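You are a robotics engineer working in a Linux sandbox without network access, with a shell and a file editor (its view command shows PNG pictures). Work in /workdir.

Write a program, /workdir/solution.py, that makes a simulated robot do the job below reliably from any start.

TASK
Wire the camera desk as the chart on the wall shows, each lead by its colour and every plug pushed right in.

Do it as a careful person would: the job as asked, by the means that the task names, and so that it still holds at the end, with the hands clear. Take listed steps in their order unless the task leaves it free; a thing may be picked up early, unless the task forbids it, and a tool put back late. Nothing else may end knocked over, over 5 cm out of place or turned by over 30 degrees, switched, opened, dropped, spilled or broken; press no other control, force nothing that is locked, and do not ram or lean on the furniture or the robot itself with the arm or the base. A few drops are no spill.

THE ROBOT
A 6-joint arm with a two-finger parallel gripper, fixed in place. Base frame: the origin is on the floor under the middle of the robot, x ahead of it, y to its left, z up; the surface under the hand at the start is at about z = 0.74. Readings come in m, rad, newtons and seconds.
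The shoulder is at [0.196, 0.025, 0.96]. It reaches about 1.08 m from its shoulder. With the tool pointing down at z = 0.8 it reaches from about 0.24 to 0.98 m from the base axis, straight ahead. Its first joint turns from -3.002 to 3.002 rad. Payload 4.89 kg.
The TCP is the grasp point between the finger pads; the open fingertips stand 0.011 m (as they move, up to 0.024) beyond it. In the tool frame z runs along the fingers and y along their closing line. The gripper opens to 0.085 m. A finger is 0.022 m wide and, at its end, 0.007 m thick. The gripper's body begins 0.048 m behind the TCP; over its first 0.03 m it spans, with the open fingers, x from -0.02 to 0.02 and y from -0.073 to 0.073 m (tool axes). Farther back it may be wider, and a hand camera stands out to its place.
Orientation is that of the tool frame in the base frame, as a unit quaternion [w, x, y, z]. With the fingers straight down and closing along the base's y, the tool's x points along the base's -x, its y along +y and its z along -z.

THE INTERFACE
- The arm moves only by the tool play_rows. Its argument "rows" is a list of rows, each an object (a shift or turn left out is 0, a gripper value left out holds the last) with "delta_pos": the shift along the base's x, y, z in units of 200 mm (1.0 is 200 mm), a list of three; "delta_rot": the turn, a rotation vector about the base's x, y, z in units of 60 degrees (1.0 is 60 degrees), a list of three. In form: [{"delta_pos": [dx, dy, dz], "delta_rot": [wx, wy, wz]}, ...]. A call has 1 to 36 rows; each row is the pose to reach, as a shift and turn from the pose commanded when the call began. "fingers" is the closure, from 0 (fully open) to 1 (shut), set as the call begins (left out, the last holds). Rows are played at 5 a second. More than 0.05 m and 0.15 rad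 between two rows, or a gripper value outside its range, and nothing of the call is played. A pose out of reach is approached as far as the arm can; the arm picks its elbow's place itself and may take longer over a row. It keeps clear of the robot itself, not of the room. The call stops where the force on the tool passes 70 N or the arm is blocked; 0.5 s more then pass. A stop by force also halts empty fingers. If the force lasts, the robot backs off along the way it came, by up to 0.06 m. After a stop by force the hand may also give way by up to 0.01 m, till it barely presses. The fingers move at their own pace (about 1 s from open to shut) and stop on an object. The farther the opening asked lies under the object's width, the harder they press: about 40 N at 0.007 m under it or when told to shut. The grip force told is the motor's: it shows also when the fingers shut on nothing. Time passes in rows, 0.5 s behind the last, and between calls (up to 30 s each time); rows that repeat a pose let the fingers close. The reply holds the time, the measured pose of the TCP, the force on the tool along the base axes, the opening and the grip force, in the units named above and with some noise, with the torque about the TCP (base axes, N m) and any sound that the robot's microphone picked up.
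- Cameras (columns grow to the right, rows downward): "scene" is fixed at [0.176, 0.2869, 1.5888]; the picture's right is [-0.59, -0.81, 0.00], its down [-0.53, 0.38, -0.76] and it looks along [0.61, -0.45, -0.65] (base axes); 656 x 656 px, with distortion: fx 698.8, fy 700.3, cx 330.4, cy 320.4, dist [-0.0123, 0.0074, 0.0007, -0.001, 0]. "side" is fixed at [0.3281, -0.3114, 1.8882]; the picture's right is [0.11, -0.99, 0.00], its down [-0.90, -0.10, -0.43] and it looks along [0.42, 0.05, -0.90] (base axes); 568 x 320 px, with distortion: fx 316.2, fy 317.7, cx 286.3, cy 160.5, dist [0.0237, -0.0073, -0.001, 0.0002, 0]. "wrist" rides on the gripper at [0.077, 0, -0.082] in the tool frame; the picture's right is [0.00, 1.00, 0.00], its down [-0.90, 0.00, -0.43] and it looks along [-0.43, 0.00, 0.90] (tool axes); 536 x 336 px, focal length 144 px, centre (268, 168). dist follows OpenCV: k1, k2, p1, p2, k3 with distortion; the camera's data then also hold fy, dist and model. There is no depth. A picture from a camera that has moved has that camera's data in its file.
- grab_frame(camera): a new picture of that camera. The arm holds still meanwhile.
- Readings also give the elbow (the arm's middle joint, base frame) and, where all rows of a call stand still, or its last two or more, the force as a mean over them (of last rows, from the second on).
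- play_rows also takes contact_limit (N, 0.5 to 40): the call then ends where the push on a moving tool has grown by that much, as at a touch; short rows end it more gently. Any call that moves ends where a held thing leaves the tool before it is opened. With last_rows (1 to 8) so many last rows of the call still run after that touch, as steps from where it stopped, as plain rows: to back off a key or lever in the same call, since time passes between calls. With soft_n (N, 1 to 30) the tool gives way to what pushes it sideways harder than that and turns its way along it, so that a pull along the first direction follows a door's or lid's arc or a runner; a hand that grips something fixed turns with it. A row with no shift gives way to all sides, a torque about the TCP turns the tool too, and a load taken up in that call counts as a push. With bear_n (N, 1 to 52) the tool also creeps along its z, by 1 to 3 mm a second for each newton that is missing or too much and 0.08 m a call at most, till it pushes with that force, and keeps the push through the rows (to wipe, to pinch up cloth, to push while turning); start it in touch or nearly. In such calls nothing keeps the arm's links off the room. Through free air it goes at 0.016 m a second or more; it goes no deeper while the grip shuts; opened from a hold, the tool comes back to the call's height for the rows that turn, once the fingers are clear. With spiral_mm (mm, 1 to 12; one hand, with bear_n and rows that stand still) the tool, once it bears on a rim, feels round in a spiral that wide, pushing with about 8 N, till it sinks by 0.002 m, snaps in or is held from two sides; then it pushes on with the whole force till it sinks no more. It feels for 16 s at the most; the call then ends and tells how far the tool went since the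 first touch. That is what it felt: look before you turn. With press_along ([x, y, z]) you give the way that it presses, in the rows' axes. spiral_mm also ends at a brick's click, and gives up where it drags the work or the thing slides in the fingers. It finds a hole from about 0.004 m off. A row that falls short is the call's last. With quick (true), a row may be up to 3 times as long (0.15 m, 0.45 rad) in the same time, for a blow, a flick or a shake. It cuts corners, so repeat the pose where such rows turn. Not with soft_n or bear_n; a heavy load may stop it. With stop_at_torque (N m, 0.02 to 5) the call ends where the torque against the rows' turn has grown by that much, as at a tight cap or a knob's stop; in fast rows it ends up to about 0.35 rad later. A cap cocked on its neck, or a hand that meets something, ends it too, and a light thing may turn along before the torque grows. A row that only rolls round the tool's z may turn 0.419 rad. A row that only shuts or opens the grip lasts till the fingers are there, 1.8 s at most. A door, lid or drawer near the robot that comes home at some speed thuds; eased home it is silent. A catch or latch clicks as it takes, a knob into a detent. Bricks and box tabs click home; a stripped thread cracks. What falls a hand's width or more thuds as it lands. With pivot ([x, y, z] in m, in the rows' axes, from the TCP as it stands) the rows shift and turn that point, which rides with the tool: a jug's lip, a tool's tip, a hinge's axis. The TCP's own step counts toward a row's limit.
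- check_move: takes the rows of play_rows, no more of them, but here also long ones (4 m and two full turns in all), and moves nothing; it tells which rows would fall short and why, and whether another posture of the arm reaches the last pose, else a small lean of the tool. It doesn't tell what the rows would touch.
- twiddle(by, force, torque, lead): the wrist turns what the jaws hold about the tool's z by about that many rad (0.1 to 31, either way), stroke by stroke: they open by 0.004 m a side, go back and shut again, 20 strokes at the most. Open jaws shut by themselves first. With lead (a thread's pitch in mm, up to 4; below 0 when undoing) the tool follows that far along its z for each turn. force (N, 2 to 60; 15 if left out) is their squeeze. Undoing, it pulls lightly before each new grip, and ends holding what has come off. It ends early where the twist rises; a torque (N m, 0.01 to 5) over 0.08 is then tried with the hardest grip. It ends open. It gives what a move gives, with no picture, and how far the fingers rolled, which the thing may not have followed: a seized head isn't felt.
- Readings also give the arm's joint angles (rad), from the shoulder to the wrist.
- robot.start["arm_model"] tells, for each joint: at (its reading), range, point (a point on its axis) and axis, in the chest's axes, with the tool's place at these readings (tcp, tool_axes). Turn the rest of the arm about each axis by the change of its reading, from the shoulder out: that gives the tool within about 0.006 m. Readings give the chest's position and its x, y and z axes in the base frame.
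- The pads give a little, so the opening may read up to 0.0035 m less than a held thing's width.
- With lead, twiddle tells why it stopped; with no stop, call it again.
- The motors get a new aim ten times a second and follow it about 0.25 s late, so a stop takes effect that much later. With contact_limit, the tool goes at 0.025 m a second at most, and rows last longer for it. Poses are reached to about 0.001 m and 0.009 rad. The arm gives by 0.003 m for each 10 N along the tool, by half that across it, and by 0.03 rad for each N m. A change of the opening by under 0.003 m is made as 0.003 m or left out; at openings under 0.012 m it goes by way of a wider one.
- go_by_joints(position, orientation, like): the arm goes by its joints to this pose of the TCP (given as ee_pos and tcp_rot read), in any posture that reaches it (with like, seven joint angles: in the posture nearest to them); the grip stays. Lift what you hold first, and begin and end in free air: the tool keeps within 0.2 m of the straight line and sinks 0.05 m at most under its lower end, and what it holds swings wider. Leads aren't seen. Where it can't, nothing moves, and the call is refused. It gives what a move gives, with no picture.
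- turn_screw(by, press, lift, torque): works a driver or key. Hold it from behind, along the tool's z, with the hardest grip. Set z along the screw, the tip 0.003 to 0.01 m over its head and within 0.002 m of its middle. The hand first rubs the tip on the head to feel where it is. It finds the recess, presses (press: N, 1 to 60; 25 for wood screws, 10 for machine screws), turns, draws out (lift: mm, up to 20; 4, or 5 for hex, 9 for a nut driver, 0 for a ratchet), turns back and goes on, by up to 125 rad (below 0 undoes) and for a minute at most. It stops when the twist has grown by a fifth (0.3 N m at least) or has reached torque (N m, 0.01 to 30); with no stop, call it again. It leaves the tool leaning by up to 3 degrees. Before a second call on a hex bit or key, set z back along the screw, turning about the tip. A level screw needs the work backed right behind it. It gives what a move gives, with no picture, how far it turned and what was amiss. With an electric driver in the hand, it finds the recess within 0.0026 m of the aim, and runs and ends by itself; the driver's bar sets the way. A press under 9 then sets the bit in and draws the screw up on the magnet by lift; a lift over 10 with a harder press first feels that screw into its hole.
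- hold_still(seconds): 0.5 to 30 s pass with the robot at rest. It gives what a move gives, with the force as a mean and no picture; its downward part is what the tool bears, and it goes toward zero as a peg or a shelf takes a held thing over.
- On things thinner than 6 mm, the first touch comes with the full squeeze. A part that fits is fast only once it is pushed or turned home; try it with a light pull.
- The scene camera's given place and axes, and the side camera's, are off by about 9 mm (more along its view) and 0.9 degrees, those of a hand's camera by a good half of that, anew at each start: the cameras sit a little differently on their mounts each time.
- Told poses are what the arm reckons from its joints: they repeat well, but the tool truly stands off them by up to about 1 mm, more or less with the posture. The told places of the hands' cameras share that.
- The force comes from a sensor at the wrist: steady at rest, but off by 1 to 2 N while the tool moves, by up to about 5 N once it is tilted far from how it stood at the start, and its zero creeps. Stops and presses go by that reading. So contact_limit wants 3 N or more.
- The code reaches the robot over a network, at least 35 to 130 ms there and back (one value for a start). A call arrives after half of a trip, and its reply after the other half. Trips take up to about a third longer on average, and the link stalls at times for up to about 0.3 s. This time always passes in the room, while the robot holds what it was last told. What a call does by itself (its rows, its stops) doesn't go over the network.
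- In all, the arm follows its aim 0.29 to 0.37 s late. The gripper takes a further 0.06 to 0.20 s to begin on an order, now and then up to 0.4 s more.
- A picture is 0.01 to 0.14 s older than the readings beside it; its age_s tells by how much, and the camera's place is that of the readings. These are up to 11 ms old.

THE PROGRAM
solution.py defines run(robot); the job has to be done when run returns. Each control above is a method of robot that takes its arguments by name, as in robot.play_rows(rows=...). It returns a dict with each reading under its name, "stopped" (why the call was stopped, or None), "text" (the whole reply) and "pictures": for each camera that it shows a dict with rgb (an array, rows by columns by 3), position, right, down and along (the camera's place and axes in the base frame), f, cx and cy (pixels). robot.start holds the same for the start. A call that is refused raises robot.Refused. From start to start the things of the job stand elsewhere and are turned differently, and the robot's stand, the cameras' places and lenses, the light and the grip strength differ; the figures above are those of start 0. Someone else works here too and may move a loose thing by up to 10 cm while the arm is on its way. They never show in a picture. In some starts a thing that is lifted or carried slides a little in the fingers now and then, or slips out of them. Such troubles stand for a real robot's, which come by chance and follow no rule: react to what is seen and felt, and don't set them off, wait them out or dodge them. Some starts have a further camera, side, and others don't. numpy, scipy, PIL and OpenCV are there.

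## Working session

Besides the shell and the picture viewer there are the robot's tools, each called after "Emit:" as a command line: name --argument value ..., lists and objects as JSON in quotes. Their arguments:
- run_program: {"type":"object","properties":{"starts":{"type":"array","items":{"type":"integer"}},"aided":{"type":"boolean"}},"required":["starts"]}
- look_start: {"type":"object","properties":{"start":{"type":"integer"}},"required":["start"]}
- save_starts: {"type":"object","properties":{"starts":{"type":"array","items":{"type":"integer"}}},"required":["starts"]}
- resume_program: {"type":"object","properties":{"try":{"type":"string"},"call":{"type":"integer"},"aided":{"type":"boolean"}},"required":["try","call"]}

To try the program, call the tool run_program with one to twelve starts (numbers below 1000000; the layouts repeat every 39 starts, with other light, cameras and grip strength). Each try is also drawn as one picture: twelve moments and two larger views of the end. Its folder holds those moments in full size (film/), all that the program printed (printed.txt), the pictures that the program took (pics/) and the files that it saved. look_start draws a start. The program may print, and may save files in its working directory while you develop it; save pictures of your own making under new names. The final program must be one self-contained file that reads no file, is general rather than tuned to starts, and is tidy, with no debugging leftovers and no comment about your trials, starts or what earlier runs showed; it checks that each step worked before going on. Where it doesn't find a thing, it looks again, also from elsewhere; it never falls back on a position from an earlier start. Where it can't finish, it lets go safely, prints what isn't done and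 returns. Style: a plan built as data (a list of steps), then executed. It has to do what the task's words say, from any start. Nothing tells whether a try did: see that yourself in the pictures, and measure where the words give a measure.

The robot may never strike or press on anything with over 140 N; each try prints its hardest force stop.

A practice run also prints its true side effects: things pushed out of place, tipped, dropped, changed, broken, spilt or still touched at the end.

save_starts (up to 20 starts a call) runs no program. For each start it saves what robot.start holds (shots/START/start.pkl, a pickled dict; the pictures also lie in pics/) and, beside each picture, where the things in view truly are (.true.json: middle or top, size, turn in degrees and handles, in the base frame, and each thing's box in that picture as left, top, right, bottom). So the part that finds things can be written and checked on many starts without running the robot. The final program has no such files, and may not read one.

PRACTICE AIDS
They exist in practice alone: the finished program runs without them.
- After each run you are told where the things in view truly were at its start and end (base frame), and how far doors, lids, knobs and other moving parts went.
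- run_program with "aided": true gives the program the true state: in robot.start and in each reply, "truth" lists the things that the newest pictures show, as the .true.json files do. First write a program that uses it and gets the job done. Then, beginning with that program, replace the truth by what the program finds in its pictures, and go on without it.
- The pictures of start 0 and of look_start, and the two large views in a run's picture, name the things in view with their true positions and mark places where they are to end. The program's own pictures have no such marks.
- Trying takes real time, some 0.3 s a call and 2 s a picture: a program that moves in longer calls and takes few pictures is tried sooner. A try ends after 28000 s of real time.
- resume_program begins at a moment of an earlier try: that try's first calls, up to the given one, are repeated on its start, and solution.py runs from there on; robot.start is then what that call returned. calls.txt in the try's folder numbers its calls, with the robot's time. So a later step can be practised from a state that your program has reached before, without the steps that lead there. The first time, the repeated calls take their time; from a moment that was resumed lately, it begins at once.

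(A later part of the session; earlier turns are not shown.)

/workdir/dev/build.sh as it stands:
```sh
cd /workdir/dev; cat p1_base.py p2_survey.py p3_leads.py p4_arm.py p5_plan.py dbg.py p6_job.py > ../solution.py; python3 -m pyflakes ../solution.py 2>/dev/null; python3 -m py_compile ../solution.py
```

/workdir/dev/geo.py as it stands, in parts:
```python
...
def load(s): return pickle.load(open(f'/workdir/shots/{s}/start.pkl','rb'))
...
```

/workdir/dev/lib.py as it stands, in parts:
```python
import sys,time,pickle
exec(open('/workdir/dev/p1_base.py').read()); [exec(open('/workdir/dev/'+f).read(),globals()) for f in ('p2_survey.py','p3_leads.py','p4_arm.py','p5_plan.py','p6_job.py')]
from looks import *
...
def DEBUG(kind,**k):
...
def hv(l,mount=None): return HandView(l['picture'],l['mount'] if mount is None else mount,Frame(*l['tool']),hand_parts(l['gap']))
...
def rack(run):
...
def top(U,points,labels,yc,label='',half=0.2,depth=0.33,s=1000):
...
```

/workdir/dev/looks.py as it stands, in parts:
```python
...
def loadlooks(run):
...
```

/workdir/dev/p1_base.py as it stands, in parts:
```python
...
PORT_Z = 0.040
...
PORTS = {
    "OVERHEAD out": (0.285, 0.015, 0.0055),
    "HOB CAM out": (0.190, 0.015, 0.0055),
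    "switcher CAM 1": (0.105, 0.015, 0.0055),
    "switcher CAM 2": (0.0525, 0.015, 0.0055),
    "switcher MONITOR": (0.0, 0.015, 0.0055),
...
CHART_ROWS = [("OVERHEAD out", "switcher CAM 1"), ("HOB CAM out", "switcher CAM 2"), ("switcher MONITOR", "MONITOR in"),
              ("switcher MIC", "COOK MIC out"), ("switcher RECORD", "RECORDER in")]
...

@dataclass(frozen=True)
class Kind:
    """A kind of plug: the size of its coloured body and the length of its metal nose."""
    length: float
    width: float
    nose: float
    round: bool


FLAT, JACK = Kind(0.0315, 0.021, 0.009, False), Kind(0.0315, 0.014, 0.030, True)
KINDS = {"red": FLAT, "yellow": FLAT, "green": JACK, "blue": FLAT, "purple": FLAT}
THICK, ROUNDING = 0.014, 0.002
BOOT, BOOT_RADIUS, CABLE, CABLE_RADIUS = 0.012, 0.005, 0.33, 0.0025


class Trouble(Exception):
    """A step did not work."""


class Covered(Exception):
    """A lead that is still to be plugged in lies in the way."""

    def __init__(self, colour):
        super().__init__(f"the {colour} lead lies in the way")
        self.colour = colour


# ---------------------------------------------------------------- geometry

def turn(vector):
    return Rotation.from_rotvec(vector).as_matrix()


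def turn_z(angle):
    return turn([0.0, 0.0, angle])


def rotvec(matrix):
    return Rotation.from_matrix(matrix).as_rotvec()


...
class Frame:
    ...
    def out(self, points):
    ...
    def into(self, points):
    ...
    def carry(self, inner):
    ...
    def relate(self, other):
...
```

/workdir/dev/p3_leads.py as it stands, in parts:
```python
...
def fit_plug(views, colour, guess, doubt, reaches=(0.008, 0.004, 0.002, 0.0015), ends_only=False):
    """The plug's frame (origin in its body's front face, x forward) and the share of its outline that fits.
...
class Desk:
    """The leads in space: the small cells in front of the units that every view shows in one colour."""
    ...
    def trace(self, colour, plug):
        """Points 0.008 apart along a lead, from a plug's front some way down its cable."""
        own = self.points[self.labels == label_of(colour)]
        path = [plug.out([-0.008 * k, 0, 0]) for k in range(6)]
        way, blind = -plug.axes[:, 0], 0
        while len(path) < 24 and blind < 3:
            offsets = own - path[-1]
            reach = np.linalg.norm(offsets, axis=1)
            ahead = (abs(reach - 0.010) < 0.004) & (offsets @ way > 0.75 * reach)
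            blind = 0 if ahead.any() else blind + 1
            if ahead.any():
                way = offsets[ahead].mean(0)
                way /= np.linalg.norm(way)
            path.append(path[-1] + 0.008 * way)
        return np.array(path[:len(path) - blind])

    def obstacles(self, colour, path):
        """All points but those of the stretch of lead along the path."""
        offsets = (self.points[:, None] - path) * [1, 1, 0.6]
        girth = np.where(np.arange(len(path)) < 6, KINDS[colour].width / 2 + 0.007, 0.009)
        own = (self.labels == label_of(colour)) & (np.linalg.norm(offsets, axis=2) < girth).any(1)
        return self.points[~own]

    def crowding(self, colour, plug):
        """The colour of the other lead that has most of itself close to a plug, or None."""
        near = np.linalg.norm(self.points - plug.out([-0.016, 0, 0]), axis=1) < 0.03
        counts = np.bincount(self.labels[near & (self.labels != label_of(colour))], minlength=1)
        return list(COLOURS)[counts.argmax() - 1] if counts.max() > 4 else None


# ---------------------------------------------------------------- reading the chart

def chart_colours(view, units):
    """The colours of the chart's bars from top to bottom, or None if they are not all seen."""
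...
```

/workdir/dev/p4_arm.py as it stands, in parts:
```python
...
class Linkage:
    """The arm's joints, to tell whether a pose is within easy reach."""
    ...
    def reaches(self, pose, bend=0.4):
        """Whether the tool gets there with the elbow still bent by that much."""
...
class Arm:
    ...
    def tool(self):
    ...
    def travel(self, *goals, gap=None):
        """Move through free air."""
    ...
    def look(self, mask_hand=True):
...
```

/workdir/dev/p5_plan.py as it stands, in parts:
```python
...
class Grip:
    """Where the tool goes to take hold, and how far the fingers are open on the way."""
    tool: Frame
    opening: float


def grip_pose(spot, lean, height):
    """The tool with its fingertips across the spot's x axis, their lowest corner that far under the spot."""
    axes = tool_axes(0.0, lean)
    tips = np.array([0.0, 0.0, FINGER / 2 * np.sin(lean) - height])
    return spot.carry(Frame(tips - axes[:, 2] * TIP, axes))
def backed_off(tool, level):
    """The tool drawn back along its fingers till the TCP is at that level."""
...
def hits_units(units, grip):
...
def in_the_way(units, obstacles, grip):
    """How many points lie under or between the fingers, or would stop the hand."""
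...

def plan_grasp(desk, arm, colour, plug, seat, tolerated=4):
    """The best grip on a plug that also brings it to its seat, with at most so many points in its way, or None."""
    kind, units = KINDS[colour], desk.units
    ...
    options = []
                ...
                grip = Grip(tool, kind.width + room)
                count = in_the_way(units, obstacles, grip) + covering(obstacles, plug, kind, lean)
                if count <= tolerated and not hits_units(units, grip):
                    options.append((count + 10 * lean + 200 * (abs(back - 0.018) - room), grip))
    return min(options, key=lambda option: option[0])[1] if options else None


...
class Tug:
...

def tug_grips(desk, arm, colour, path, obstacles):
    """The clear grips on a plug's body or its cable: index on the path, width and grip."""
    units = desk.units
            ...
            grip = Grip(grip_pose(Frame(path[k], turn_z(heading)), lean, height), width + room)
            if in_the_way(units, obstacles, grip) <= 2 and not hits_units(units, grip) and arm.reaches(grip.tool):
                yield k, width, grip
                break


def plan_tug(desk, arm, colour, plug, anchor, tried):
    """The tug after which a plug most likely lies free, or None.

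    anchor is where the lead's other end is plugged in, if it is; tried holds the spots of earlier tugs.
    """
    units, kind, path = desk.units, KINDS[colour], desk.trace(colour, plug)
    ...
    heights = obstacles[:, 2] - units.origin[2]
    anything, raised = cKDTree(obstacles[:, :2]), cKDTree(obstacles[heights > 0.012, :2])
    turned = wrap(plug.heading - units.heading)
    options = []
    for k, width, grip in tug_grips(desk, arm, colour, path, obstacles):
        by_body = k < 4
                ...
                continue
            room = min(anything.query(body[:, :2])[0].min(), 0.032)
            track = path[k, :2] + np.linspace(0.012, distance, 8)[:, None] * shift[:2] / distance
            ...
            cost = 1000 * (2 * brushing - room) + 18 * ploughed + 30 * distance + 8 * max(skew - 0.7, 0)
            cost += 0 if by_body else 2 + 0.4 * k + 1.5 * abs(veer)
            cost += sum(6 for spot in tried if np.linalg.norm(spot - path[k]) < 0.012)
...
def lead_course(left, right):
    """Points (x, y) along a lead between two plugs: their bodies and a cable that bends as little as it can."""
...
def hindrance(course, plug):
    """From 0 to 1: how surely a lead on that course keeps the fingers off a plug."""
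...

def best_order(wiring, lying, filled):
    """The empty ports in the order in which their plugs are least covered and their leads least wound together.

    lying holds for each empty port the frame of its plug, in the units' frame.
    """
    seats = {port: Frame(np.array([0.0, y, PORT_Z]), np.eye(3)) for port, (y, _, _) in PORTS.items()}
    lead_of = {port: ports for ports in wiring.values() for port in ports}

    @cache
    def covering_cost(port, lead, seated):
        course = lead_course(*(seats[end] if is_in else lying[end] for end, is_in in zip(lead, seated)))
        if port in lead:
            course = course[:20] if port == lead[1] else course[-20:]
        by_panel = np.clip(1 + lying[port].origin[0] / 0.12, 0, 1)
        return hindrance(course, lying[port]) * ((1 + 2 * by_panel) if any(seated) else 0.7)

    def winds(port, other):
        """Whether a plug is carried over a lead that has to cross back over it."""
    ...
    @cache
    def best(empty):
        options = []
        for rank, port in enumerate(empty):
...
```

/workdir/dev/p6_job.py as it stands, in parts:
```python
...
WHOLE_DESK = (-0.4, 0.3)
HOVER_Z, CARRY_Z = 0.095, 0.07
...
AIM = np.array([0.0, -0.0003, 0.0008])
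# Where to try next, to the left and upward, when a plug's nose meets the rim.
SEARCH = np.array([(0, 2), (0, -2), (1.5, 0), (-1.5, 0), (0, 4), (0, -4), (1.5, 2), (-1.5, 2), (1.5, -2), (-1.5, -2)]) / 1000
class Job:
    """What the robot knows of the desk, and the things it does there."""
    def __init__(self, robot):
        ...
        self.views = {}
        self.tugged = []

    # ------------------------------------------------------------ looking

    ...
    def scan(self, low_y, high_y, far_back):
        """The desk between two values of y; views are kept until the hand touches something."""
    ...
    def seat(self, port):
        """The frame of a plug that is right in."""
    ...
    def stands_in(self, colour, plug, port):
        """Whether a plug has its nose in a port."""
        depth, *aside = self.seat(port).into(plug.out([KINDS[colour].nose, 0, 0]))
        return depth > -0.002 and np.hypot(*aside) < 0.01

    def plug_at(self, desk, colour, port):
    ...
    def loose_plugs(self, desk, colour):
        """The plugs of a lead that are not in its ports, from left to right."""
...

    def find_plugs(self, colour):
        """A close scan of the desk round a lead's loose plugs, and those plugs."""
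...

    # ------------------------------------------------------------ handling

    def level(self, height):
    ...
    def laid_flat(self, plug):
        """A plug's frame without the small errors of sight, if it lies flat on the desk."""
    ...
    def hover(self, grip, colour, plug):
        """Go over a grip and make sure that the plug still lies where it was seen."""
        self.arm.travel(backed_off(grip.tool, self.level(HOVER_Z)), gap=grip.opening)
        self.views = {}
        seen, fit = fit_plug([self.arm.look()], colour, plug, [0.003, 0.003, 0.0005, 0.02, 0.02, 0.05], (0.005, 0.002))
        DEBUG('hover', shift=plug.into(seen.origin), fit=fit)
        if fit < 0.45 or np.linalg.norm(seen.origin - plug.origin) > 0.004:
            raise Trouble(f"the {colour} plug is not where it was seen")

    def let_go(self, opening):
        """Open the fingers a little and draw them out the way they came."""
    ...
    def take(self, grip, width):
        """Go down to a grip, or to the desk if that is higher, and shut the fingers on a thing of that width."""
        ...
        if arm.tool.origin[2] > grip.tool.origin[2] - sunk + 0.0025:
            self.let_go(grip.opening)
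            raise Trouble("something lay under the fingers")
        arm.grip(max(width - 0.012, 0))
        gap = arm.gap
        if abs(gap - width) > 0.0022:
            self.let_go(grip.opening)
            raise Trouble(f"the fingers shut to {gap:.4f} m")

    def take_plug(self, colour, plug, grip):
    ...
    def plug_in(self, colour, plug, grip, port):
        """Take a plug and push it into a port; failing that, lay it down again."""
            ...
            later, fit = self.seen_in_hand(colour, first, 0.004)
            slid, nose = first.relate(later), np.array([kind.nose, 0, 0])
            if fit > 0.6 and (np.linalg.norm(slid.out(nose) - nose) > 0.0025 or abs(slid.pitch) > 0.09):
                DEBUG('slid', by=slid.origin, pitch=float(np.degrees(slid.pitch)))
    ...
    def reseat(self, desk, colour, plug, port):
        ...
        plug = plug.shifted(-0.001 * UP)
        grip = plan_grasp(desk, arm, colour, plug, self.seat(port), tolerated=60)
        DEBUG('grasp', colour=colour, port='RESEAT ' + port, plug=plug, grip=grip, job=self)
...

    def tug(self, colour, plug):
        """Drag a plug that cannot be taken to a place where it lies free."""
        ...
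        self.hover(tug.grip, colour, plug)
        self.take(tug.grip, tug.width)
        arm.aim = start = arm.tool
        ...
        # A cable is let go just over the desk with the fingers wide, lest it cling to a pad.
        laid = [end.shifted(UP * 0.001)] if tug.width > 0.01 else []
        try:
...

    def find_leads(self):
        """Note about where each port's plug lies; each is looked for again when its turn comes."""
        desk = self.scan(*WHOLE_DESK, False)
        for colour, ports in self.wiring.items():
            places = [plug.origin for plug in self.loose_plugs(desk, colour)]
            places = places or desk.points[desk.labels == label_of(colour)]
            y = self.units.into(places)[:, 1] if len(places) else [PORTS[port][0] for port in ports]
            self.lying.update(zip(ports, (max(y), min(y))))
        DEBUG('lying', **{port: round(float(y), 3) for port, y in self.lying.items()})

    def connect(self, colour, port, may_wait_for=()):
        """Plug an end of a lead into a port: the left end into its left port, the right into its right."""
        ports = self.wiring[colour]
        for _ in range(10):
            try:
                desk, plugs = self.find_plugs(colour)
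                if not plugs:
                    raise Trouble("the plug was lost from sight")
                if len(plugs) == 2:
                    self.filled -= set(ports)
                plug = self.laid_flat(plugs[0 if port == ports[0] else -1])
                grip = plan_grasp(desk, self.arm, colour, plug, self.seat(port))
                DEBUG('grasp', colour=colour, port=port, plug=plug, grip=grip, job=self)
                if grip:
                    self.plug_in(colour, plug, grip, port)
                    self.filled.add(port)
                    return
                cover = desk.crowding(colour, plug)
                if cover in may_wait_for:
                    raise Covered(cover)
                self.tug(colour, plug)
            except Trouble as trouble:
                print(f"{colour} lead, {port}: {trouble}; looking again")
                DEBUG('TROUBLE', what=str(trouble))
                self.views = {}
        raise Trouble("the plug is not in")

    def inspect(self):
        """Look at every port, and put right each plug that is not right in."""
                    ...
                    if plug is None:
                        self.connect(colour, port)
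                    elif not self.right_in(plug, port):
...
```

```bash
cd /workdir/dev && python3 - <<'E'
import re
def sub(f,a,b,n=1):
    s=open(f).read(); assert s.count(a)>=1,(f,a); open(f,'w').write(s.replace(a,b))
s=open('p1_base.py').read()
i=s.index('class Covered'); j=s.index('# ---------------------------------------------------------------- geometry')
s=s[:i]+'''class Replan(Exception):
    """The leads lie so that another order of the steps is better."""


'''+s[j:]
s=s.replace('0.012, 0.005, 0.33, 0.0025','0.012, 0.005, 0.35, 0.0025')
open('p1_base.py','w').write(s)

# trace with gaps bridged
s=open('p3_leads.py').read()
i=s.index('        way, blind = -plug.axes'); j=s.index('    def obstacles')
s=s[:i]+'''        way = -plug.axes[:, 0]
        while len(path) < 36:
            offsets = own - path[-1]
            reach = np.linalg.norm(offsets, axis=1)
            ahead = (reach > 0.006) & (reach < 0.05) & (offsets @ way > 0.75 * reach)
            if not ahead.any():
                break
            # Where the cable is hidden, the path heads for the nearest part that shows again.
            way = offsets[ahead & (reach < reach[ahead].min() + 0.008)].mean(0)
            way /= np.linalg.norm(way)
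            path.append(path[-1] + 0.008 * way)
        return np.array(path)

'''+s[j:]
s=s[:s.index('\n    def crowding')]+s[s.index('\n\n# ---------------------------------------------------------------- reading the chart'):]
open('p3_leads.py','w').write(s)

s=open('p5_plan.py').read()
s=s.replace('''    tool: Frame
    opening: float

''','''    tool: Frame
    opening: float

    def among(self, grips):
        return any(abs(self.opening - grip.opening) < 0.001 and np.linalg.norm(self.tool.origin - grip.tool.origin) < 0.0025
                   for grip in grips)

''',1)
s=s.replace('''def plan_grasp(desk, arm, colour, plug, seat, tolerated=4):
    """The best grip on a plug that also brings it to its seat, with at most so many points in its way, or None."""''','''def plan_grasp(desk, arm, colour, plug, seat, tolerated, missed):
    """The best grip on a plug that also brings it to its seat, or None.

    So many points are tolerated in its way; missed holds grips that have failed.
    """''').replace("if count <= tolerated and not hits_units(units, grip):","if count <= tolerated and not hits_units(units, grip) and not grip.among(missed):")
s=s.replace('''def tug_grips(desk, arm, colour, path, obstacles):
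    """The clear grips on a plug's body or its cable: index on the path, width and grip."""''','''def tug_grips(desk, arm, colour, path, obstacles, tolerated, missed):
    """The grips on a plug's body or its cable: index on the path, width, grip and the points in its way."""''')
s=s.replace('''            if in_the_way(units, obstacles, grip) <= 2 and not hits_units(units, grip) and arm.reaches(grip.tool):
                yield k, width, grip
                break''','''            count = in_the_way(units, obstacles, grip)
            if count <= tolerated and not (hits_units(units, grip) or grip.among(missed)) and arm.reaches(grip.tool):
                yield k, width, grip, count
                if count <= 2:
                    break''')
s=s.replace('''def plan_tug(desk, arm, colour, plug, anchor, tried):
    """The tug after which a plug most likely lies free, or None.

    anchor is where the lead's other end is plugged in, if it is; tried holds the spots of earlier tugs.
    """''','''def plan_tug(desk, arm, colour, plug, anchor, coming, tolerated, missed, tried):
    """The tug after which a plug most likely lies free, or None.

    anchor is where the lead's other end is plugged in, if it is; coming holds points (x, y) where a lead is
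    about to lie; tried holds the spots of earlier tugs.
    """''')
s=s.replace('''    anything, raised = cKDTree(obstacles[:, :2]), cKDTree(obstacles[heights > 0.012, :2])
''','''    anything, raised, soon = cKDTree(obstacles[:, :2]), cKDTree(obstacles[heights > 0.012, :2]), cKDTree(coming)
''')
s=s.replace("for k, width, grip in tug_grips(desk, arm, colour, path, obstacles):","for k, width, grip, count in tug_grips(desk, arm, colour, path, obstacles, tolerated, missed):")
s=s.replace("room = min(anything.query(body[:, :2])[0].min(), 0.032)","room = min(anything.query(body[:, :2])[0].min(), soon.query(body[:, :2])[0].min() - 0.008, 0.032)")
s=s.replace("cost += 0 if by_body else 2 + 0.4 * k + 1.5 * abs(veer)","cost += 0.3 * count + (0 if by_body else 2 + 0.4 * k + 1.5 * abs(veer))")
s=s.replace('''def best_order(wiring, lying, filled):
    """The empty ports in the order in which their plugs are least covered and their leads least wound together.

    lying holds for each empty port the frame of its plug, in the units' frame.
    """
    seats = {port: Frame(np.array([0.0, y, PORT_Z]), np.eye(3)) for port, (y, _, _) in PORTS.items()}
    lead_of = {port: ports for ports in wiring.values() for port in ports}
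''','''def course_with(lying, lead, seated):
    """The course of a lead, given by its two ports, with the ends that are in seated plugged in."""
    return lead_course(*(Frame(np.array([0.0, PORTS[port][0], PORT_Z]), np.eye(3)) if port in seated else lying[port]
                         for port in lead))


def best_orders(lying, filled):
    """For each empty port, the best order of filling that begins with it, as (cost, ports).

    The cost tells how much the plugs get covered and the leads wound together. lying holds for each
    empty port the frame of its plug, in the units' frame.
    """
    lead_of = {port: lead for lead in CHART_ROWS for port in lead}
    course_of = cache(lambda lead, seated: course_with(lying, lead, seated))
''')
s=s.replace("        course = lead_course(*(seats[end] if is_in else lying[end] for end, is_in in zip(lead, seated)))\n","        course = course_of(lead, seated)\n").replace("if any(seated) else 0.7","if seated else 0.7")
i=s.index('    @cache\n    def best(empty)')
s=s[:i]+'''    @cache
    def orders(empty):
        found = {}
        for rank, port in enumerate(empty):
            cost = sum(covering_cost(port, lead, frozenset(lead) - set(empty)) for lead in CHART_ROWS)
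            cost += 0.01 * rank + sum(1.5 for other in empty if other not in lead_of[port] and winds(port, other))
            later_cost, later = min(orders(empty[:rank] + empty[rank + 1:]).values(), default=(0.0, []))
            found[port] = (cost + later_cost, [port] + later)
        return found

    return orders(tuple(port for port in lead_of if port not in filled))
'''
open('p5_plan.py','w').write(s)

s=open('p6_job.py').read()
s=s.replace('''        self.tugged = []
''','''        self.tugged = []
        self.missed = []
''')
s=s.replace('''        depth, *aside = self.seat(port).into(plug.out([KINDS[colour].nose, 0, 0]))
        return depth > -0.002 and np.hypot(*aside) < 0.01
''','''        kind, seat = KINDS[colour], self.seat(port)
        depth, *aside = seat.into(plug.out([kind.nose, 0, 0]))
        middle = [-kind.length / 2, 0, 0]
        return (depth > -0.002 and np.hypot(*aside) < 0.01) or np.linalg.norm(plug.out(middle) - seat.out(middle)) < 0.006
''')
i=s.index('    def find_plugs(self'); j=s.index('    # ------------------------------------------------------------ handling')
s=s[:i]+'''    def note_plugs(self, desk, colour):
        """Note where a lead's loose plugs lie, the left one for its left port; gives those seen by port."""
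        plugs = self.loose_plugs(desk, colour)
        if len(plugs) == 2:
            self.filled -= set(self.wiring[colour])
        empty = [port for port in self.wiring[colour] if port not in self.filled]
        if len(plugs) == 1:
            empty.sort(key=lambda port: np.linalg.norm(self.units.out(self.lying[port].origin) - plugs[0].origin))
        self.lying.update((port, self.units.relate(plug)) for port, plug in zip(empty, plugs))
        return dict(zip(empty, plugs))

    def find_plug(self, port):
        """A close scan of the desk round a port and its lead's loose plugs, and the plug for that port."""
        colour = self.colour_of(port)

        def span(margin):
            ys = [self.lying[end].origin[1] for end in self.wiring[colour] if end not in self.filled] + [PORTS[port][0]]
            return min(ys) - margin, max(ys) + margin

        for bounds, far_back in ((span(0.0), False), (span(0.05), True), (WHOLE_DESK, True)):
            plugs = self.note_plugs(self.scan(*bounds, far_back), colour)
            if set(plugs) | self.filled >= set(self.wiring[colour]):
                break
            if far_back or not plugs:
                self.views = {}
        low_y, high_y = span(0.0)
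        desk = self.scan(low_y, high_y, self.lying[port].origin[0] < -0.15)
        for other, ports in self.wiring.items():
            if other != colour and any(low_y - 0.08 < self.lying[end].origin[1] < high_y + 0.08 for end in set(ports) - self.filled):
                self.note_plugs(desk, other)
        plugs = self.note_plugs(desk, colour)
        if not plugs:
            raise Trouble("the plug was not found")
        return desk, plugs.get(port) or next(iter(plugs.values()))

    def colour_of(self, port):
        return next(colour for colour, ports in self.wiring.items() if port in ports)

'''+s[j:]
s=s.replace('''        self.arm.travel(backed_off(grip.tool, self.level(HOVER_Z)), gap=grip.opening)
        self.views = {}
        seen, fit = fit_plug([self.arm.look()], colour, plug, [0.003, 0.003, 0.0005, 0.02, 0.02, 0.05], (0.005, 0.002))
''','''        self.arm.travel(backed_off(grip.tool, self.level(HOVER_Z)), gap=grip.opening)
        self.views = {}
        if plug is None:
            return
        seen, fit = fit_plug([self.arm.look()], colour, plug, [0.003, 0.003, 0.0005, 0.02, 0.02, 0.05], (0.005, 0.002))
''').replace('''"""Go over a grip and make sure that the plug still lies where it was seen."""''','''"""Go over a grip; if it is on a plug, make sure that this still lies where it was seen."""''')
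s=s.replace('''            self.let_go(grip.opening)
            raise Trouble("something lay under the fingers")
        arm.grip(max(width - 0.012, 0))
        gap = arm.gap
        if abs(gap - width) > 0.0022:
            self.let_go(grip.opening)
            raise Trouble(f"the fingers shut to {gap:.4f} m")
''','''            trouble = "something lay under the fingers"
        else:
            arm.grip(max(width - 0.012, 0))
            if abs(arm.gap - width) < 0.0022:
                return
            trouble = f"the fingers shut to {arm.gap:.4f} m"
        self.missed.append(grip)
        self.let_go(grip.opening)
        raise Trouble(trouble)
''')
s=s.replace("slid, nose = first.relate(later), np.array([kind.nose, 0, 0])","slid, nose = first.carry(SEEMING).relate(later), np.array([kind.nose, 0, 0])").replace("abs(slid.pitch) > 0.09","abs(slid.pitch) > 0.075")
s=s.replace('''# Where to try next,''','''# Against the dark panel a held plug seems this much higher and more nose-up than over the desk.
SEEMING = Frame(np.array([0.0, 0.0, 0.0007]), turn([0.0, -0.035, 0.0]))
# How many points of other leads may lie in the fingers' way, try by try.
TOLERATED = (3, 3, 3, 3, 12, 12, 25, 25, 50, 50, 3, 25)
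# Where to try next,''')
s=s.replace("plan_grasp(desk, arm, colour, plug, self.seat(port), tolerated=60)","plan_grasp(desk, arm, colour, plug, self.seat(port), 60, self.missed)")
i=s.index('    def tug(self'); j=s.index("        self.take(tug.grip, tug.width)")
s=s[:i]+'''    def tug(self, colour, plug, tolerated, coming=np.zeros((0, 2))):
        """Drag a plug to a place where it lies free, also of a lead that is about to lie on the course coming."""
        arm, y = self.arm, self.units.into(plug.origin)[1]
        anchor = next((self.ports[port] for port in self.wiring[colour] if port in self.filled), None)
        coming = self.units.out(np.c_[coming, np.zeros(len(coming))])[:, :2]
        tug = plan_tug(self.scan(y, y, True), arm, colour, plug, anchor, coming, tolerated, self.missed, self.tugged)
        if tug is None:
            raise Trouble(f"the {colour} plug cannot be got at")
        DEBUG('tug', colour=colour, ahead=len(coming) > 0, spot=self.units.into(tug.spot), width=tug.width, shift=self.units.axes.T @ (tug.end.tool.origin - tug.grip.tool.origin))
        by_body = tug.width > 2 * CABLE_RADIUS
        self.tugged.append(tug.spot)
        self.hover(tug.grip, colour, plug if by_body else None)
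'''+s[j:]
s=s.replace("if tug.width > 0.01 else []","if by_body else []")
i=s.index('    def find_leads(self'); j=s.index('    def inspect(self')
s=s[:i]+'''    def find_leads(self):
        """Note where the plugs lie. Each is looked for again in its turn; one not seen now, first before its port."""
        self.lying = {port: Frame(np.array([-0.1, y, 0.0]), np.eye(3)) for port, (y, _, _) in PORTS.items()}
        desk = self.scan(*WHOLE_DESK, False)
        for colour in self.wiring:
            self.note_plugs(desk, colour)

    def connect(self, port, may_replan=False):
        """Plug a lead's end into its port, after dragging aside any loose plug that the lead would then cover."""
        colour, cleared = self.colour_of(port), set(self.wiring[self.colour_of(port)])
        for attempt, tolerated in enumerate(TOLERATED):
            try:
                desk, plug = self.find_plug(port)
                orders = best_orders(self.lying, self.filled)
                if may_replan and attempt == 0 and orders[port][0] > min(orders.values())[0] + 0.3:
                    raise Replan
                plug = self.laid_flat(plug)
                grip = plan_grasp(desk, self.arm, colour, plug, self.seat(port), tolerated, self.missed)
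                DEBUG('grasp', colour=colour, port=port, plug=plug, grip=grip, job=self)
                course = course_with(self.lying, self.wiring[colour], self.filled | {port})
                covered = [other for other in orders if other not in cleared and hindrance(course, self.lying[other]) > 0.55]
                if grip is None:
                    self.tug(colour, plug, tolerated)
                elif covered:
                    cleared.add(covered[0])
                    self.tug(self.colour_of(covered[0]), self.laid_flat(self.units.carry(self.lying[covered[0]])), TOLERATED[0], course)
                else:
                    self.plug_in(colour, plug, grip, port)
                    self.filled.add(port)
                    return
            except Trouble as trouble:
                print(f"{colour} lead, {port}: {trouble}; looking again")
                DEBUG('TROUBLE', what=str(trouble))
                self.views = {}
        raise Trouble("the plug is not in")

'''+s[j:]
s=s.replace("self.connect(colour, port)","self.connect(port)")
s=s[:s.index('@dataclass\nclass Step')]+'''@dataclass
class Step:
    name: str
    action: object
    port: str = None


PREPARATION = [Step("find the units", Job.find_units), Step("read the chart", Job.read_chart),
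               Step("find the ports", Job.find_ports), Step("find the leads", Job.find_leads)]
CLOSING = [Step("see that every plug is right in", Job.inspect), Step("take the hand away", Job.withdraw)]


def wiring_plan(job, given_up):
    """The steps that are left, with the plugs in the best order for the way they lie."""
    _, order = min(best_orders(job.lying, job.filled).values(), default=(0.0, []))
    DEBUG('plan', cost=float(_), order=' '.join(job.colour_of(p)[0].upper() + str(job.wiring[job.colour_of(p)].index(p) + 1) for p in order))
    return [Step(f"plug the {job.colour_of(port)} lead into {port}", Job.connect, port)
            for port in order if port not in given_up] + CLOSING


def run(robot):
    job = Job(robot)
    for step in PREPARATION:
        try:
            step.action(job)
        except Trouble as trouble:
            print(f"Not done: {step.name} ({trouble}). No lead is plugged in.")
            return
    given_up, replans = set(), 0
    plan = wiring_plan(job, given_up)
    while plan:
        step = plan.pop(0)
        try:
            if step.port:
                step.action(job, step.port, may_replan=replans < 8 and not given_up)
            else:
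                step.action(job)
        except Replan:
            replans += 1
            plan = wiring_plan(job, given_up)
        except Trouble as trouble:
            print(f"Not done: {step.name} ({trouble}).")
            given_up.add(step.port)
    DEBUG('end', job=job)
'''
open('p6_job.py','w').write(s)
E
bash build.sh; grep -n "CABLE\b" p5_plan.py; cat > t20.py <<'E'
exec(open('lib.py').read())
import re
# replay a blocked situation offline: run, look range, colour
run,last,n,colour=sys.argv[1],int(sys.argv[2]),int(sys.argv[3]),sys.argv[4]
U,ports,mount=rack(run); L=loadlooks(run)
from geo import load
class A: pass
arm=A(); arm.reaches=Linkage(load(int(run.split('start')[1])%39)).reaches
views=[hv(L[i]) for i in range(last-n+1,last+1) if L[i]['gap']>0.08]
ys=[U.into(v.camera.origin)[1] for v in views]
desk=Desk(views,U,min(ys),max(ys)); yc=np.mean(ys)
im=top(U,desk.points,desk.labels,yc)
px=lambda p:(int((yc+0.2-U.into(p)[1])*1000),int(-U.into(p)[0]*1000))
for plug in desk.plugs(colour):
    if plug.origin[2]>0.77: continue
    for p in desk.trace(colour,plug): cv2.circle(im,px(p),1,(255,255,255),-1)
    t=time.time(); tug=plan_tug(desk,arm,colour,plug,None,np.zeros((0,2)),3,[],[]); print(time.time()-t,tug and (U.into(tug.spot),tug.width))
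    if tug: cv2.arrowedLine(im,px(tug.spot),px(tug.spot+tug.end.tool.origin-tug.grip.tool.origin),(255,0,255),1)
cv2.imwrite(sys.argv[5],im)
E
python3 t20.py 010_start4 94 10 yellow b1.png; python3 t20.py 010_start4 720 10 yellow b2.png; grep -E "desk|GRASP|tug" ../runs/010_start1/debug.txt | grep -B1 tug | cut -c1-80 | grep desk | tr '\n' ' '
```

```text
149:            if anchor is not None and np.linalg.norm(end - anchor) > CABLE - 0.008 * k:
181:        return headings, start + np.cumsum(np.c_[np.cos(headings), np.sin(headings)], 0) * CABLE / len(share)
0.9353106021881104 (array([-0.0422, -0.0263,  0.0087]), 0.021)
0.26917052268981934 (array([-0.1454, -0.1135,  0.0108]), 0.005)
  desk 12 10 views, look 56   desk 23 10 views, look 107   desk 26 10 views, look 118   desk 29 10 views, look 129   desk 32 10 views, look 140   desk 35 10 views, look 151   desk 38 10 views, look 162   desk 43 10 views, look 182   desk 46 10 views, look 193   desk 49 10 views, look 205   desk 52 10 views, look 217 
```

```bash
cd /workdir/dev && python3 t20.py 010_start1 107 10 yellow b3.png; python3 t20.py 010_start1 182 10 purple b4.png; python3 -c "
import cv2,numpy as np
cv2.imwrite('a.png',np.hstack([cv2.imread(f'b{i}.png') for i in (1,2,3,4)]))"
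```

```text
0.7126433849334717 (array([-0.1448, -0.0855,  0.0039]), 0.005)
0.906735897064209 (array([-0.0996, -0.3765,  0.0078]), 0.021)
0.6491079330444336 (array([-0.0947, -0.2492,  0.0092]), 0.005)
```

View /workdir/dev/a.png

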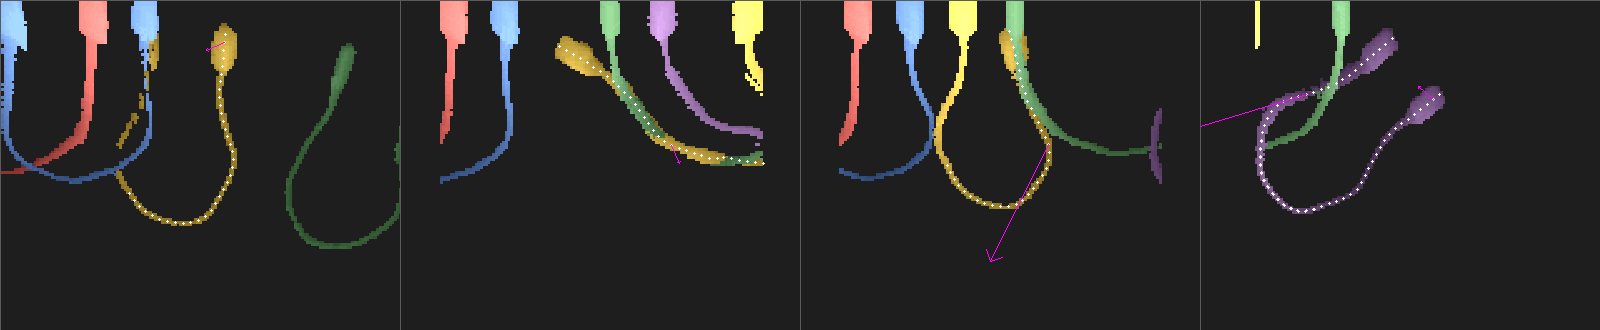

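Emit:
run_program --starts '[4,1,35,6,26,14]' --aided true

```text
start 4: the program ran to its end; ended at 602 s after 410 calls; force stops 0; side effects: none; picture: runs/011_start4/film.png
truly, at the start (base frame, m): red lead middle [0.681, 0.134, 0.743]; red plug middle [0.797, 0.142, 0.747], turned -105.0 degrees; red plug middle [0.777, 0.069, 0.747], turned -105.0 degrees; blue lead middle [0.593, -0.072, 0.744]; blue plug middle [0.708, -0.044, 0.747], turned -95.0 degrees; blue plug middle [0.695, -0.131, 0.748], turned -101.0 degrees; yellow lead middle [0.686, -0.148, 0.743]; yellow plug middle [0.798, -0.121, 0.747], turned -96.0 degrees; yellow plug middle [0.791, -0.196, 0.747], turned -95.0 degrees; green lead middle [0.66, -0.319, 0.743]; green plug middle [0.786, -0.319, 0.747], turned -107.0 degrees; green plug middle [0.764, -0.39, 0.747], turned -107.0 degrees; purple lead middle [0.633, -0.538, 0.743]; purple plug middle [0.745, -0.508, 0.747], turned -93.0 degrees; purple plug middle [0.741, -0.583, 0.747], turned -93.0 degrees
truly, at the end (base frame, m): red lead middle [0.721, 0.025, 0.763]; red plug middle [0.825, 0.115, 0.78], turned -89.0 degrees; red plug middle [0.825, -0.065, 0.78], turned -91.0 degrees; blue lead middle [0.719, -0.048, 0.76]; blue plug middle [0.825, 0.02, 0.78], turned -90.0 degrees; blue plug middle [0.825, -0.118, 0.78], turned -90.0 degrees; yellow lead middle [0.723, -0.265, 0.759]; yellow plug middle [0.825, -0.171, 0.78], turned -89.0 degrees; yellow plug middle [0.825, -0.36, 0.78], turned -91.0 degrees; green lead middle [0.73, -0.34, 0.759]; green plug middle [0.836, -0.223, 0.78], turned -90.0 degrees; green plug middle [0.836, -0.455, 0.78], turned -90.0 degrees; purple lead middle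 [0.736, -0.413, 0.766]; purple plug middle [0.825, -0.276, 0.78], turned -88.0 degrees; purple plug middle [0.825, -0.55, 0.78], turned -92.0 degrees
END {'tug': 2, 'TROUBLE': 0, 'search': 0, 'slid': 0} clock 602.4 filled 10 bad {}

start 1: the program ran to its end; ended at 567 s after 372 calls; force stops 0; side effects: none; picture: runs/011_start1/film.png
truly, at the start (base frame, m): red lead middle [0.516, -0.067, 0.743]; red plug middle [0.63, -0.05, 0.747], turned -100.0 degrees; red plug middle [0.617, -0.124, 0.747], turned -100.0 degrees; blue lead middle [0.559, -0.175, 0.743]; blue plug middle [0.681, -0.179, 0.747], turned -120.0 degrees; blue plug middle [0.643, -0.244, 0.747], turned -120.0 degrees; yellow lead middle [0.578, -0.399, 0.743]; yellow plug middle [0.654, -0.312, 0.747], turned -60.0 degrees; yellow plug middle [0.692, -0.376, 0.747], turned -60.0 degrees; green lead middle [0.535, -0.537, 0.744]; green plug middle [0.638, -0.455, 0.747], turned -67.0 degrees; green plug middle [0.655, -0.527, 0.747], turned -65.0 degrees; purple lead middle [0.575, -0.627, 0.745]; purple plug middle [0.689, -0.647, 0.747], turned -119.0 degrees; purple plug middle [0.653, -0.713, 0.747], turned -119.0 degrees
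truly, at the end (base frame, m): red lead middle [0.621, -0.125, 0.763]; red plug middle [0.725, -0.035, 0.78], turned -89.0 degrees; red plug middle [0.725, -0.215, 0.78], turned -90.0 degrees; blue lead middle [0.62, -0.215, 0.76]; blue plug middle [0.725, -0.13, 0.78], turned -90.0 degrees; blue plug middle [0.725, -0.268, 0.78], turned -90.0 degrees; yellow lead middle [0.626, -0.411, 0.761]; yellow plug middle [0.725, -0.32, 0.78], turned -89.0 degrees; yellow plug middle [0.725, -0.51, 0.78], turned -90.0 degrees; green lead middle [0.65, -0.475, 0.765]; green plug middle [0.736, -0.373, 0.78], turned -89.0 degrees; green plug middle [0.736, -0.605, 0.78], turned -91.0 degrees; purple lead middle [0.646, -0.557, 0.771]; purple plug middle [0.725, -0.426, 0.78], turned -88.0 degrees; purple plug middle [0.725, -0.7, 0.78], turned -91.0 degrees
END {'tug': 1, 'TROUBLE': 0, 'search': 0, 'slid': 0} clock 567.1 filled 10 bad {}

start 35: the program ran to its end; ended at 755 s after 505 calls; force stops 0; side effects: none; picture: runs/011_start35/film.png
truly, at the start (base frame, m): red lead middle [0.535, -0.033, 0.743]; red plug middle [0.648, -0.006, 0.747], turned -95.0 degrees; red plug middle [0.641, -0.08, 0.747], turned -95.0 degrees; blue lead middle [0.586, -0.275, 0.746]; blue plug middle [0.631, -0.172, 0.747], turned -47.0 degrees; blue plug middle [0.691, -0.219, 0.748], turned -45.0 degrees; yellow lead middle [0.598, -0.311, 0.743]; yellow plug middle [0.715, -0.332, 0.747], turned -119.0 degrees; yellow plug middle [0.671, -0.396, 0.747], turned -117.0 degrees; green lead middle [0.476, -0.504, 0.743]; green plug middle [0.593, -0.459, 0.747], turned -86.0 degrees; green plug middle [0.599, -0.533, 0.747], turned -85.0 degrees; purple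 lead middle [0.579, -0.575, 0.743]; purple plug middle [0.701, -0.539, 0.747], turned -118.0 degrees; purple plug middle [0.666, -0.605, 0.747], turned -118.0 degrees
truly, at the end (base frame, m): red lead middle [0.621, -0.125, 0.763]; red plug middle [0.725, -0.035, 0.78], turned -90.0 degrees; red plug middle [0.725, -0.215, 0.78], turned -90.0 degrees; blue lead middle [0.619, -0.198, 0.76]; blue plug middle [0.725, -0.13, 0.78], turned -90.0 degrees; blue plug middle [0.725, -0.267, 0.78], turned -91.0 degrees; yellow lead middle [0.623, -0.414, 0.759]; yellow plug middle [0.725, -0.32, 0.78], turned -90.0 degrees; yellow plug middle [0.725, -0.51, 0.78], turned -91.0 degrees; green lead middle [0.63, -0.489, 0.76]; green plug middle [0.736, -0.373, 0.78], turned -90.0 degrees; green plug middle [0.736, -0.605, 0.78], turned -90.0 degrees; purple lead middle [0.641, -0.574, 0.763]; purple plug middle [0.726, -0.425, 0.78], turned -90.0 degrees; purple plug middle [0.725, -0.7, 0.78], turned -91.0 degrees
blue lead, switcher CAM 2: the plug slipped out; looking again
END {'tug': 5, 'TROUBLE': 1, 'search': 0, 'slid': 0} clock 755.1 filled 10 bad {}

start 6: the program ran to its end; ended at 1093 s after 810 calls; force stops 0; side effects: none; picture: runs/011_start6/film.png
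truly, at the start (base frame, m): red lead middle [0.558, 0.041, 0.745]; red plug middle [0.658, 0.099, 0.747], turned -79.0 degrees; red plug middle [0.673, 0.025, 0.747], turned -79.0 degrees; blue lead middle [0.514, -0.051, 0.744]; blue plug middle [0.631, -0.038, 0.748], turned -102.0 degrees; blue plug middle [0.609, -0.117, 0.747], turned -106.0 degrees; yellow lead middle [0.563, -0.162, 0.743]; yellow plug middle [0.686, -0.148, 0.747], turned -114.0 degrees; yellow plug middle [0.656, -0.217, 0.747], turned -114.0 degrees; green lead middle [0.552, -0.383, 0.743]; green plug middle [0.658, -0.316, 0.747], turned -74.0 degrees; green plug middle [0.678, -0.388, 0.747], turned -75.0 degrees; purple lead middle [0.6, -0.494, 0.743]; purple plug middle [0.716, -0.484, 0.747], turned -103.0 degrees; purple plug middle [0.698, -0.557, 0.747], turned -104.0 degrees
truly, at the end (base frame, m): red lead middle [0.621, 0.025, 0.762]; red plug middle [0.725, 0.115, 0.78], turned -89.0 degrees; red plug middle [0.725, -0.065, 0.78], turned -90.0 degrees; blue lead middle [0.619, -0.048, 0.761]; blue plug middle [0.725, 0.02, 0.78], turned -90.0 degrees; blue plug middle [0.725, -0.117, 0.781], turned -92.0 degrees; yellow lead middle [0.63, -0.292, 0.763]; yellow plug middle [0.725, -0.17, 0.78], turned -90.0 degrees; yellow plug middle [0.725, -0.36, 0.78], turned -90.0 degrees; green lead middle [0.628, -0.333, 0.762]; green plug middle [0.736, -0.223, 0.78], turned -90.0 degrees; green plug middle [0.736, -0.455, 0.78], turned -91.0 degrees; purple lead middle [0.636, -0.412, 0.77]; purple plug middle [0.725, -0.276, 0.78], turned -89.0 degrees; purple plug middle [0.725, -0.549, 0.78], turned -93.0 degrees
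yellow lead, switcher MONITOR: the blue plug is not where it was seen; looking again
yellow lead, switcher MONITOR: something lay under the fingers; looking again
green lead, COOK MIC out: something lay under the fingers; looking again
Not done: see that every plug is right in (not right in: red at switcher CAM 1, yellow at switcher MONITOR, yellow at MONITOR in).
END {'tug': 7, 'TROUBLE': 3, 'search': 11, 'slid': 6} clock 1092.5 filled 10 bad {}

start 26: the program ran to its end; ended at 1281 s after 940 calls; force stops 0; side effects: none; picture: runs/011_start26/film.png
truly, at the start (base frame, m): red lead middle [0.584, 0.01, 0.743]; red plug middle [0.681, 0.074, 0.747], turned -75.0 degrees; red plug middle [0.7, 0.002, 0.747], turned -75.0 degrees; blue lead middle [0.583, -0.156, 0.745]; blue plug middle [0.683, -0.101, 0.747], turned -81.0 degrees; blue plug middle [0.7, -0.175, 0.747], turned -81.0 degrees; yellow lead middle [0.538, -0.23, 0.744]; yellow plug middle [0.655, -0.231, 0.748], turned -110.0 degrees; yellow plug middle [0.625, -0.308, 0.747], turned -113.0 degrees; green lead middle [0.542, -0.451, 0.745]; green plug middle [0.639, -0.37, 0.747], turned -66.0 degrees; green plug middle [0.667, -0.441, 0.747], turned -69.0 degrees; purple lead middle [0.53, -0.539, 0.744]; purple plug middle [0.64, -0.506, 0.748], turned -93.0 degrees; purple plug middle [0.64, -0.587, 0.747], turned -95.0 degrees
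truly, at the end (base frame, m): red lead middle [0.621, -0.025, 0.762]; red plug middle [0.725, 0.065, 0.78], turned -89.0 degrees; red plug middle [0.725, -0.115, 0.78], turned -91.0 degrees; blue lead middle [0.623, -0.117, 0.761]; blue plug middle [0.725, -0.03, 0.78], turned -89.0 degrees; blue plug middle [0.725, -0.167, 0.78], turned -90.0 degrees; yellow lead middle [0.633, -0.288, 0.76]; yellow plug middle [0.725, -0.22, 0.78], turned -91.0 degrees; yellow plug middle [0.725, -0.41, 0.78], turned -91.0 degrees; green lead middle [0.63, -0.393, 0.764]; green plug middle [0.736, -0.273, 0.78], turned -89.0 degrees; green plug middle [0.736, -0.505, 0.78], turned -90.0 degrees; purple lead middle [0.637, -0.464, 0.764]; purple plug middle [0.725, -0.326, 0.78], turned -87.0 degrees; purple plug middle [0.725, -0.6, 0.78], turned -92.0 degrees
purple lead, switcher RECORD: something lay under the fingers; looking again
END {'tug': 11, 'TROUBLE': 1, 'search': 1, 'slid': 1} clock 1281.1 filled 10 bad {}

start 14: the program ran to its end; ended at 538 s after 358 calls; force stops 0; side effects: none; picture: runs/011_start14/film.png
truly, at the start (base frame, m): red lead middle [0.64, 0.131, 0.743]; red plug middle [0.745, 0.18, 0.747], turned -84.0 degrees; red plug middle [0.753, 0.105, 0.747], turned -84.0 degrees; blue lead middle [0.613, -0.133, 0.743]; blue plug middle [0.642, -0.027, 0.747], turned -41.0 degrees; blue plug middle [0.737, -0.081, 0.747], turned -53.0 degrees; yellow lead middle [0.606, -0.155, 0.745]; yellow plug middle [0.723, -0.152, 0.748], turned -106.0 degrees; yellow plug middle [0.699, -0.222, 0.747], turned -108.0 degrees; green lead middle [0.57, -0.391, 0.743]; green plug middle [0.676, -0.324, 0.747], turned -75.0 degrees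; green plug middle [0.696, -0.396, 0.747], turned -75.0 degrees; purple lead middle [0.577, -0.523, 0.743]; purple plug middle [0.674, -0.46, 0.747], turned -76.0 degrees; purple plug middle [0.693, -0.533, 0.747], turned -76.0 degrees
truly, at the end (base frame, m): red lead middle [0.671, 0.025, 0.763]; red plug middle [0.775, 0.115, 0.78], turned -90.0 degrees; red plug middle [0.775, -0.065, 0.78], turned -91.0 degrees; blue lead middle [0.669, -0.048, 0.761]; blue plug middle [0.775, 0.019, 0.78], turned -90.0 degrees; blue plug middle [0.775, -0.117, 0.781], turned -91.0 degrees; yellow lead middle [0.673, -0.266, 0.76]; yellow plug middle [0.775, -0.171, 0.78], turned -88.0 degrees; yellow plug middle [0.775, -0.36, 0.78], turned -91.0 degrees; green lead middle [0.68, -0.339, 0.76]; green plug middle [0.786, -0.223, 0.78], turned -90.0 degrees; green plug middle [0.786, -0.455, 0.78], turned -90.0 degrees; purple lead middle [0.687, -0.413, 0.767]; purple plug middle [0.775, -0.276, 0.78], turned -89.0 degrees; purple plug middle [0.775, -0.55, 0.78], turned -91.0 degrees
END {'tug': 1, 'TROUBLE': 0, 'search': 0, 'slid': 0} clock 538.4 filled 10 bad {}
```

```bash
cd /workdir/dev && cat > log.sh <<'E'
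grep -v "^    " /workdir/runs/$1/debug.txt | grep -vE "^   plug|hover|  desk|atport|^mount" | sed -E 's/ err \[[^]]*\] tilt [0-9]+//; s/ p -?0.0//' | awk '/^GRASP/{if(l)print l; l=$0; next} /hand seen|pushed|slid|search|  tug|TROUBLE/{sub(/^ +/,""); if(/hand seen/&&!ENVIRON["H"])next; gsub(/hand seen /,""); l=l" | "$0; next} {if(l)print l; l=""; print} END{print l}' | sed -E 's/ +/ /g; s/GRASP //; s/switcher //; s/pushed depth=/D/; s/snapped=True.*\]//; s/offset=//; s/\[ /[/g; s/ \]/]/g; s/ fit / f/g; s/ true / T/g; s/ open 0.0/ o/; s/ lean / L/; s/ tilt / t/; s/colour=//; s/ahead=False //; s/ahead=True/AHEAD/; s/search depth=/S/g; s/ sideways=[^ ]* upward=[^ ]*//g; s/what=//; s/(\.[0-9]) /\1 /g' | cut -c1-${2:-230}
E
bash log.sh 011_start6 260; grep atport ../runs/011_start6/debug.txt | head -14
```

```text
 plan cost=2.6075 order=R2 B1 R1 Y1 G1 P1 G2 Y2 B2 P2
red CAM 1 [-52.8 199.2 7.] h 12 L15 o34 | slid by=[-1.7 0. 2.2] pitch=2.9282 | D-0.0015 
 plan cost=2.7882 order=R1 Y1 G1 P1 G2 Y2 B1 B2 P2
red OVERHEAD out [-64. 274.9 7.] h 31 L15 o34 | D0.0003 
yellow MONITOR [-40.9 15.6 7.] h -23 L15 o34 | tug blue AHEAD spot=[-95.2 61.1 7.] width=0.021 shift=[19.3 5.1 0.] | TROUBLE the blue plug is not where it was seen
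yellow MONITOR [-40.9 15.6 7.] h -24 L15 o34 | tug blue AHEAD spot=[-202.5 72.3 5.] width=0.005 shift=[-110.2 69. 0.] | TROUBLE something lay under the fingers
yellow MONITOR [-41. 15.7 7.] h -23 L15 o34 | D-0.0006 
 plan cost=2.5001 order=B1 Y2 B2 G1 P1 G2 P2
blue HOB CAM out [-117.1 48.1 7.] h -27 BLOCKED | tug blue spot=[-167.2 73.2 8.] width=0.005 shift=[-69.8 27.4 0.]
blue HOB CAM out [-98.9 63.2 7.] h -51 L15 o34 | slid by=[-3.9 0. 1.8] pitch=4.7611 | S-0.014 | S-0.014 | S-0.014 | S-0.0137 | S-0.0108 | D-0.0009 
yellow MONITOR in [-39.8 -64.6 7.] h -5 L15 o34 | tug green AHEAD spot=[-86.2 -145.8 7.] width=0.014 shift=[16.3 11.6 0.]
yellow MONITOR in [-39.7 -64.5 7.] h -5 L15 o34 | D-0.0014 
blue CAM 2 [-203.7 33.1 7.] h -78 L25 o34 | slid by=[-0.9 0. 3.8] pitch=6.7869 | S-0.0116 | S-0.011 | S-0.0113 | S-0.0111 | S-0.0074 | D-0.0023 
green MIC [-62.7 -130.5 7.] h 16 L15 o27 | D0.0003 
purple RECORD [-10.5 -316. 9.3] h -11 p 5.0 L15 o34 | slid by=[2. 0. -2.9] pitch=-4.6538 | D0.0021 
green COOK MIC out [-54.5 -217.7 7.] h -32 BLOCKED | tug green spot=[-201.3 -121.2 4.6] width=0.005 shift=[50.2 119.9 0.] | TROUBLE something lay under the fingers
green COOK MIC out [-54.9 -217.8 7.] h -33 BLOCKED | tug green spot=[-201.5 -120.8 4.5] width=0.005 shift=[52.4 119. 0.]
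green COOK MIC out [-179.5 -168.3 7.] h -80 L35 o27 | slid by=[-0.9 0. 1.4] pitch=1.9127 | D-0.0 
purple RECORDER in [-103.6 -243.9 7.] h -45 BLOCKED | tug purple spot=[-183.1 -179.3 3.6] width=0.005 shift=[-55.3 117.6 0.]
purple RECORDER in [-186. -217. 7.] h -77 L15 o34 | slid by=[-0.5 0. 3.5] pitch=3.1985 | S-0.0069 | D-0.002 
yellow RESEAT MONITOR [-1.1 0.8 40.8] h 3 p -1.8 L15 o34 | D-0.0003 snapped=False [-0.3 -0.3 1.3]
   atport OVERHEAD out [-0.2  1.1  2. ] 4.5 1.3 0.77 True true [ 0.9 -0.3  1.5] 0.9 0.0
   atport switcher CAM 1 [-1.2  0.5  2. ] -2.0 0.5 0.73 True true [ 0.3 -1.   1.9] -0.1 1.0
   atport HOB CAM out [0.6 0.7 2.4] -1.5 1.9 0.58 True true [ 0.6 -1.   1.9] -0.1 1.0
   atport switcher CAM 2 [-0.7  0.8  2.2] -3.9 -2.6 0.52 True true [ 0.1 -1.1  2.1] -2.1 -2.0
   atport switcher MONITOR [-1.3  0.5  1.9] 0.7 1.1 0.66 True true [ 0.1 -0.9  1.6] 0.9 0.0
   atport MONITOR in [-1.2  1.   1.5] 1.1 -0.1 0.74 True true [-0.1 -1.2  1.8] -0.1 0.0
   atport switcher MIC [0.3 0.6 1.5] 0.8 -1.7 0.75 True true [ 0.7 -1.7  1.7] -0.1 0.0
   atport COOK MIC out [-0.2  1.2  1.3] -0.6 -1.8 0.78 True true [ 0.2 -1.2  1.9] -1.1 0.0
   atport switcher RECORD [-0.8  0.7  1.9] 1.3 -1.1 0.7 True true [ 0.1 -1.9  1.7] 0.9 0.0
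   atport RECORDER in [-0.7  0.9  1.4] -4.4 -0.7 0.81 True true [-0.4 -1.   1.5] -3.1 -1.0
   atport switcher CAM 1 [-0.6  0.4  1.4] -1.4 -3.5 0.8 True true [ 0.3 -1.   1.9] -0.1 1.0
   atport switcher MONITOR [-1.2  0.7  1.7] 2.7 -1.8 0.75 True true [ 0.1 -0.9  1.6] 0.9 0.0
   atport MONITOR in [-0.9  0.8  1.5] -1.1 -2.7 0.77 True true [-0.1 -1.2  1.8] -0.1 0.0
   atport OVERHEAD out [-0.1  1.2  1.9] 4.9 1.1 0.75 True true [ 0.9 -0.3  1.5] 0.9 0.0
```

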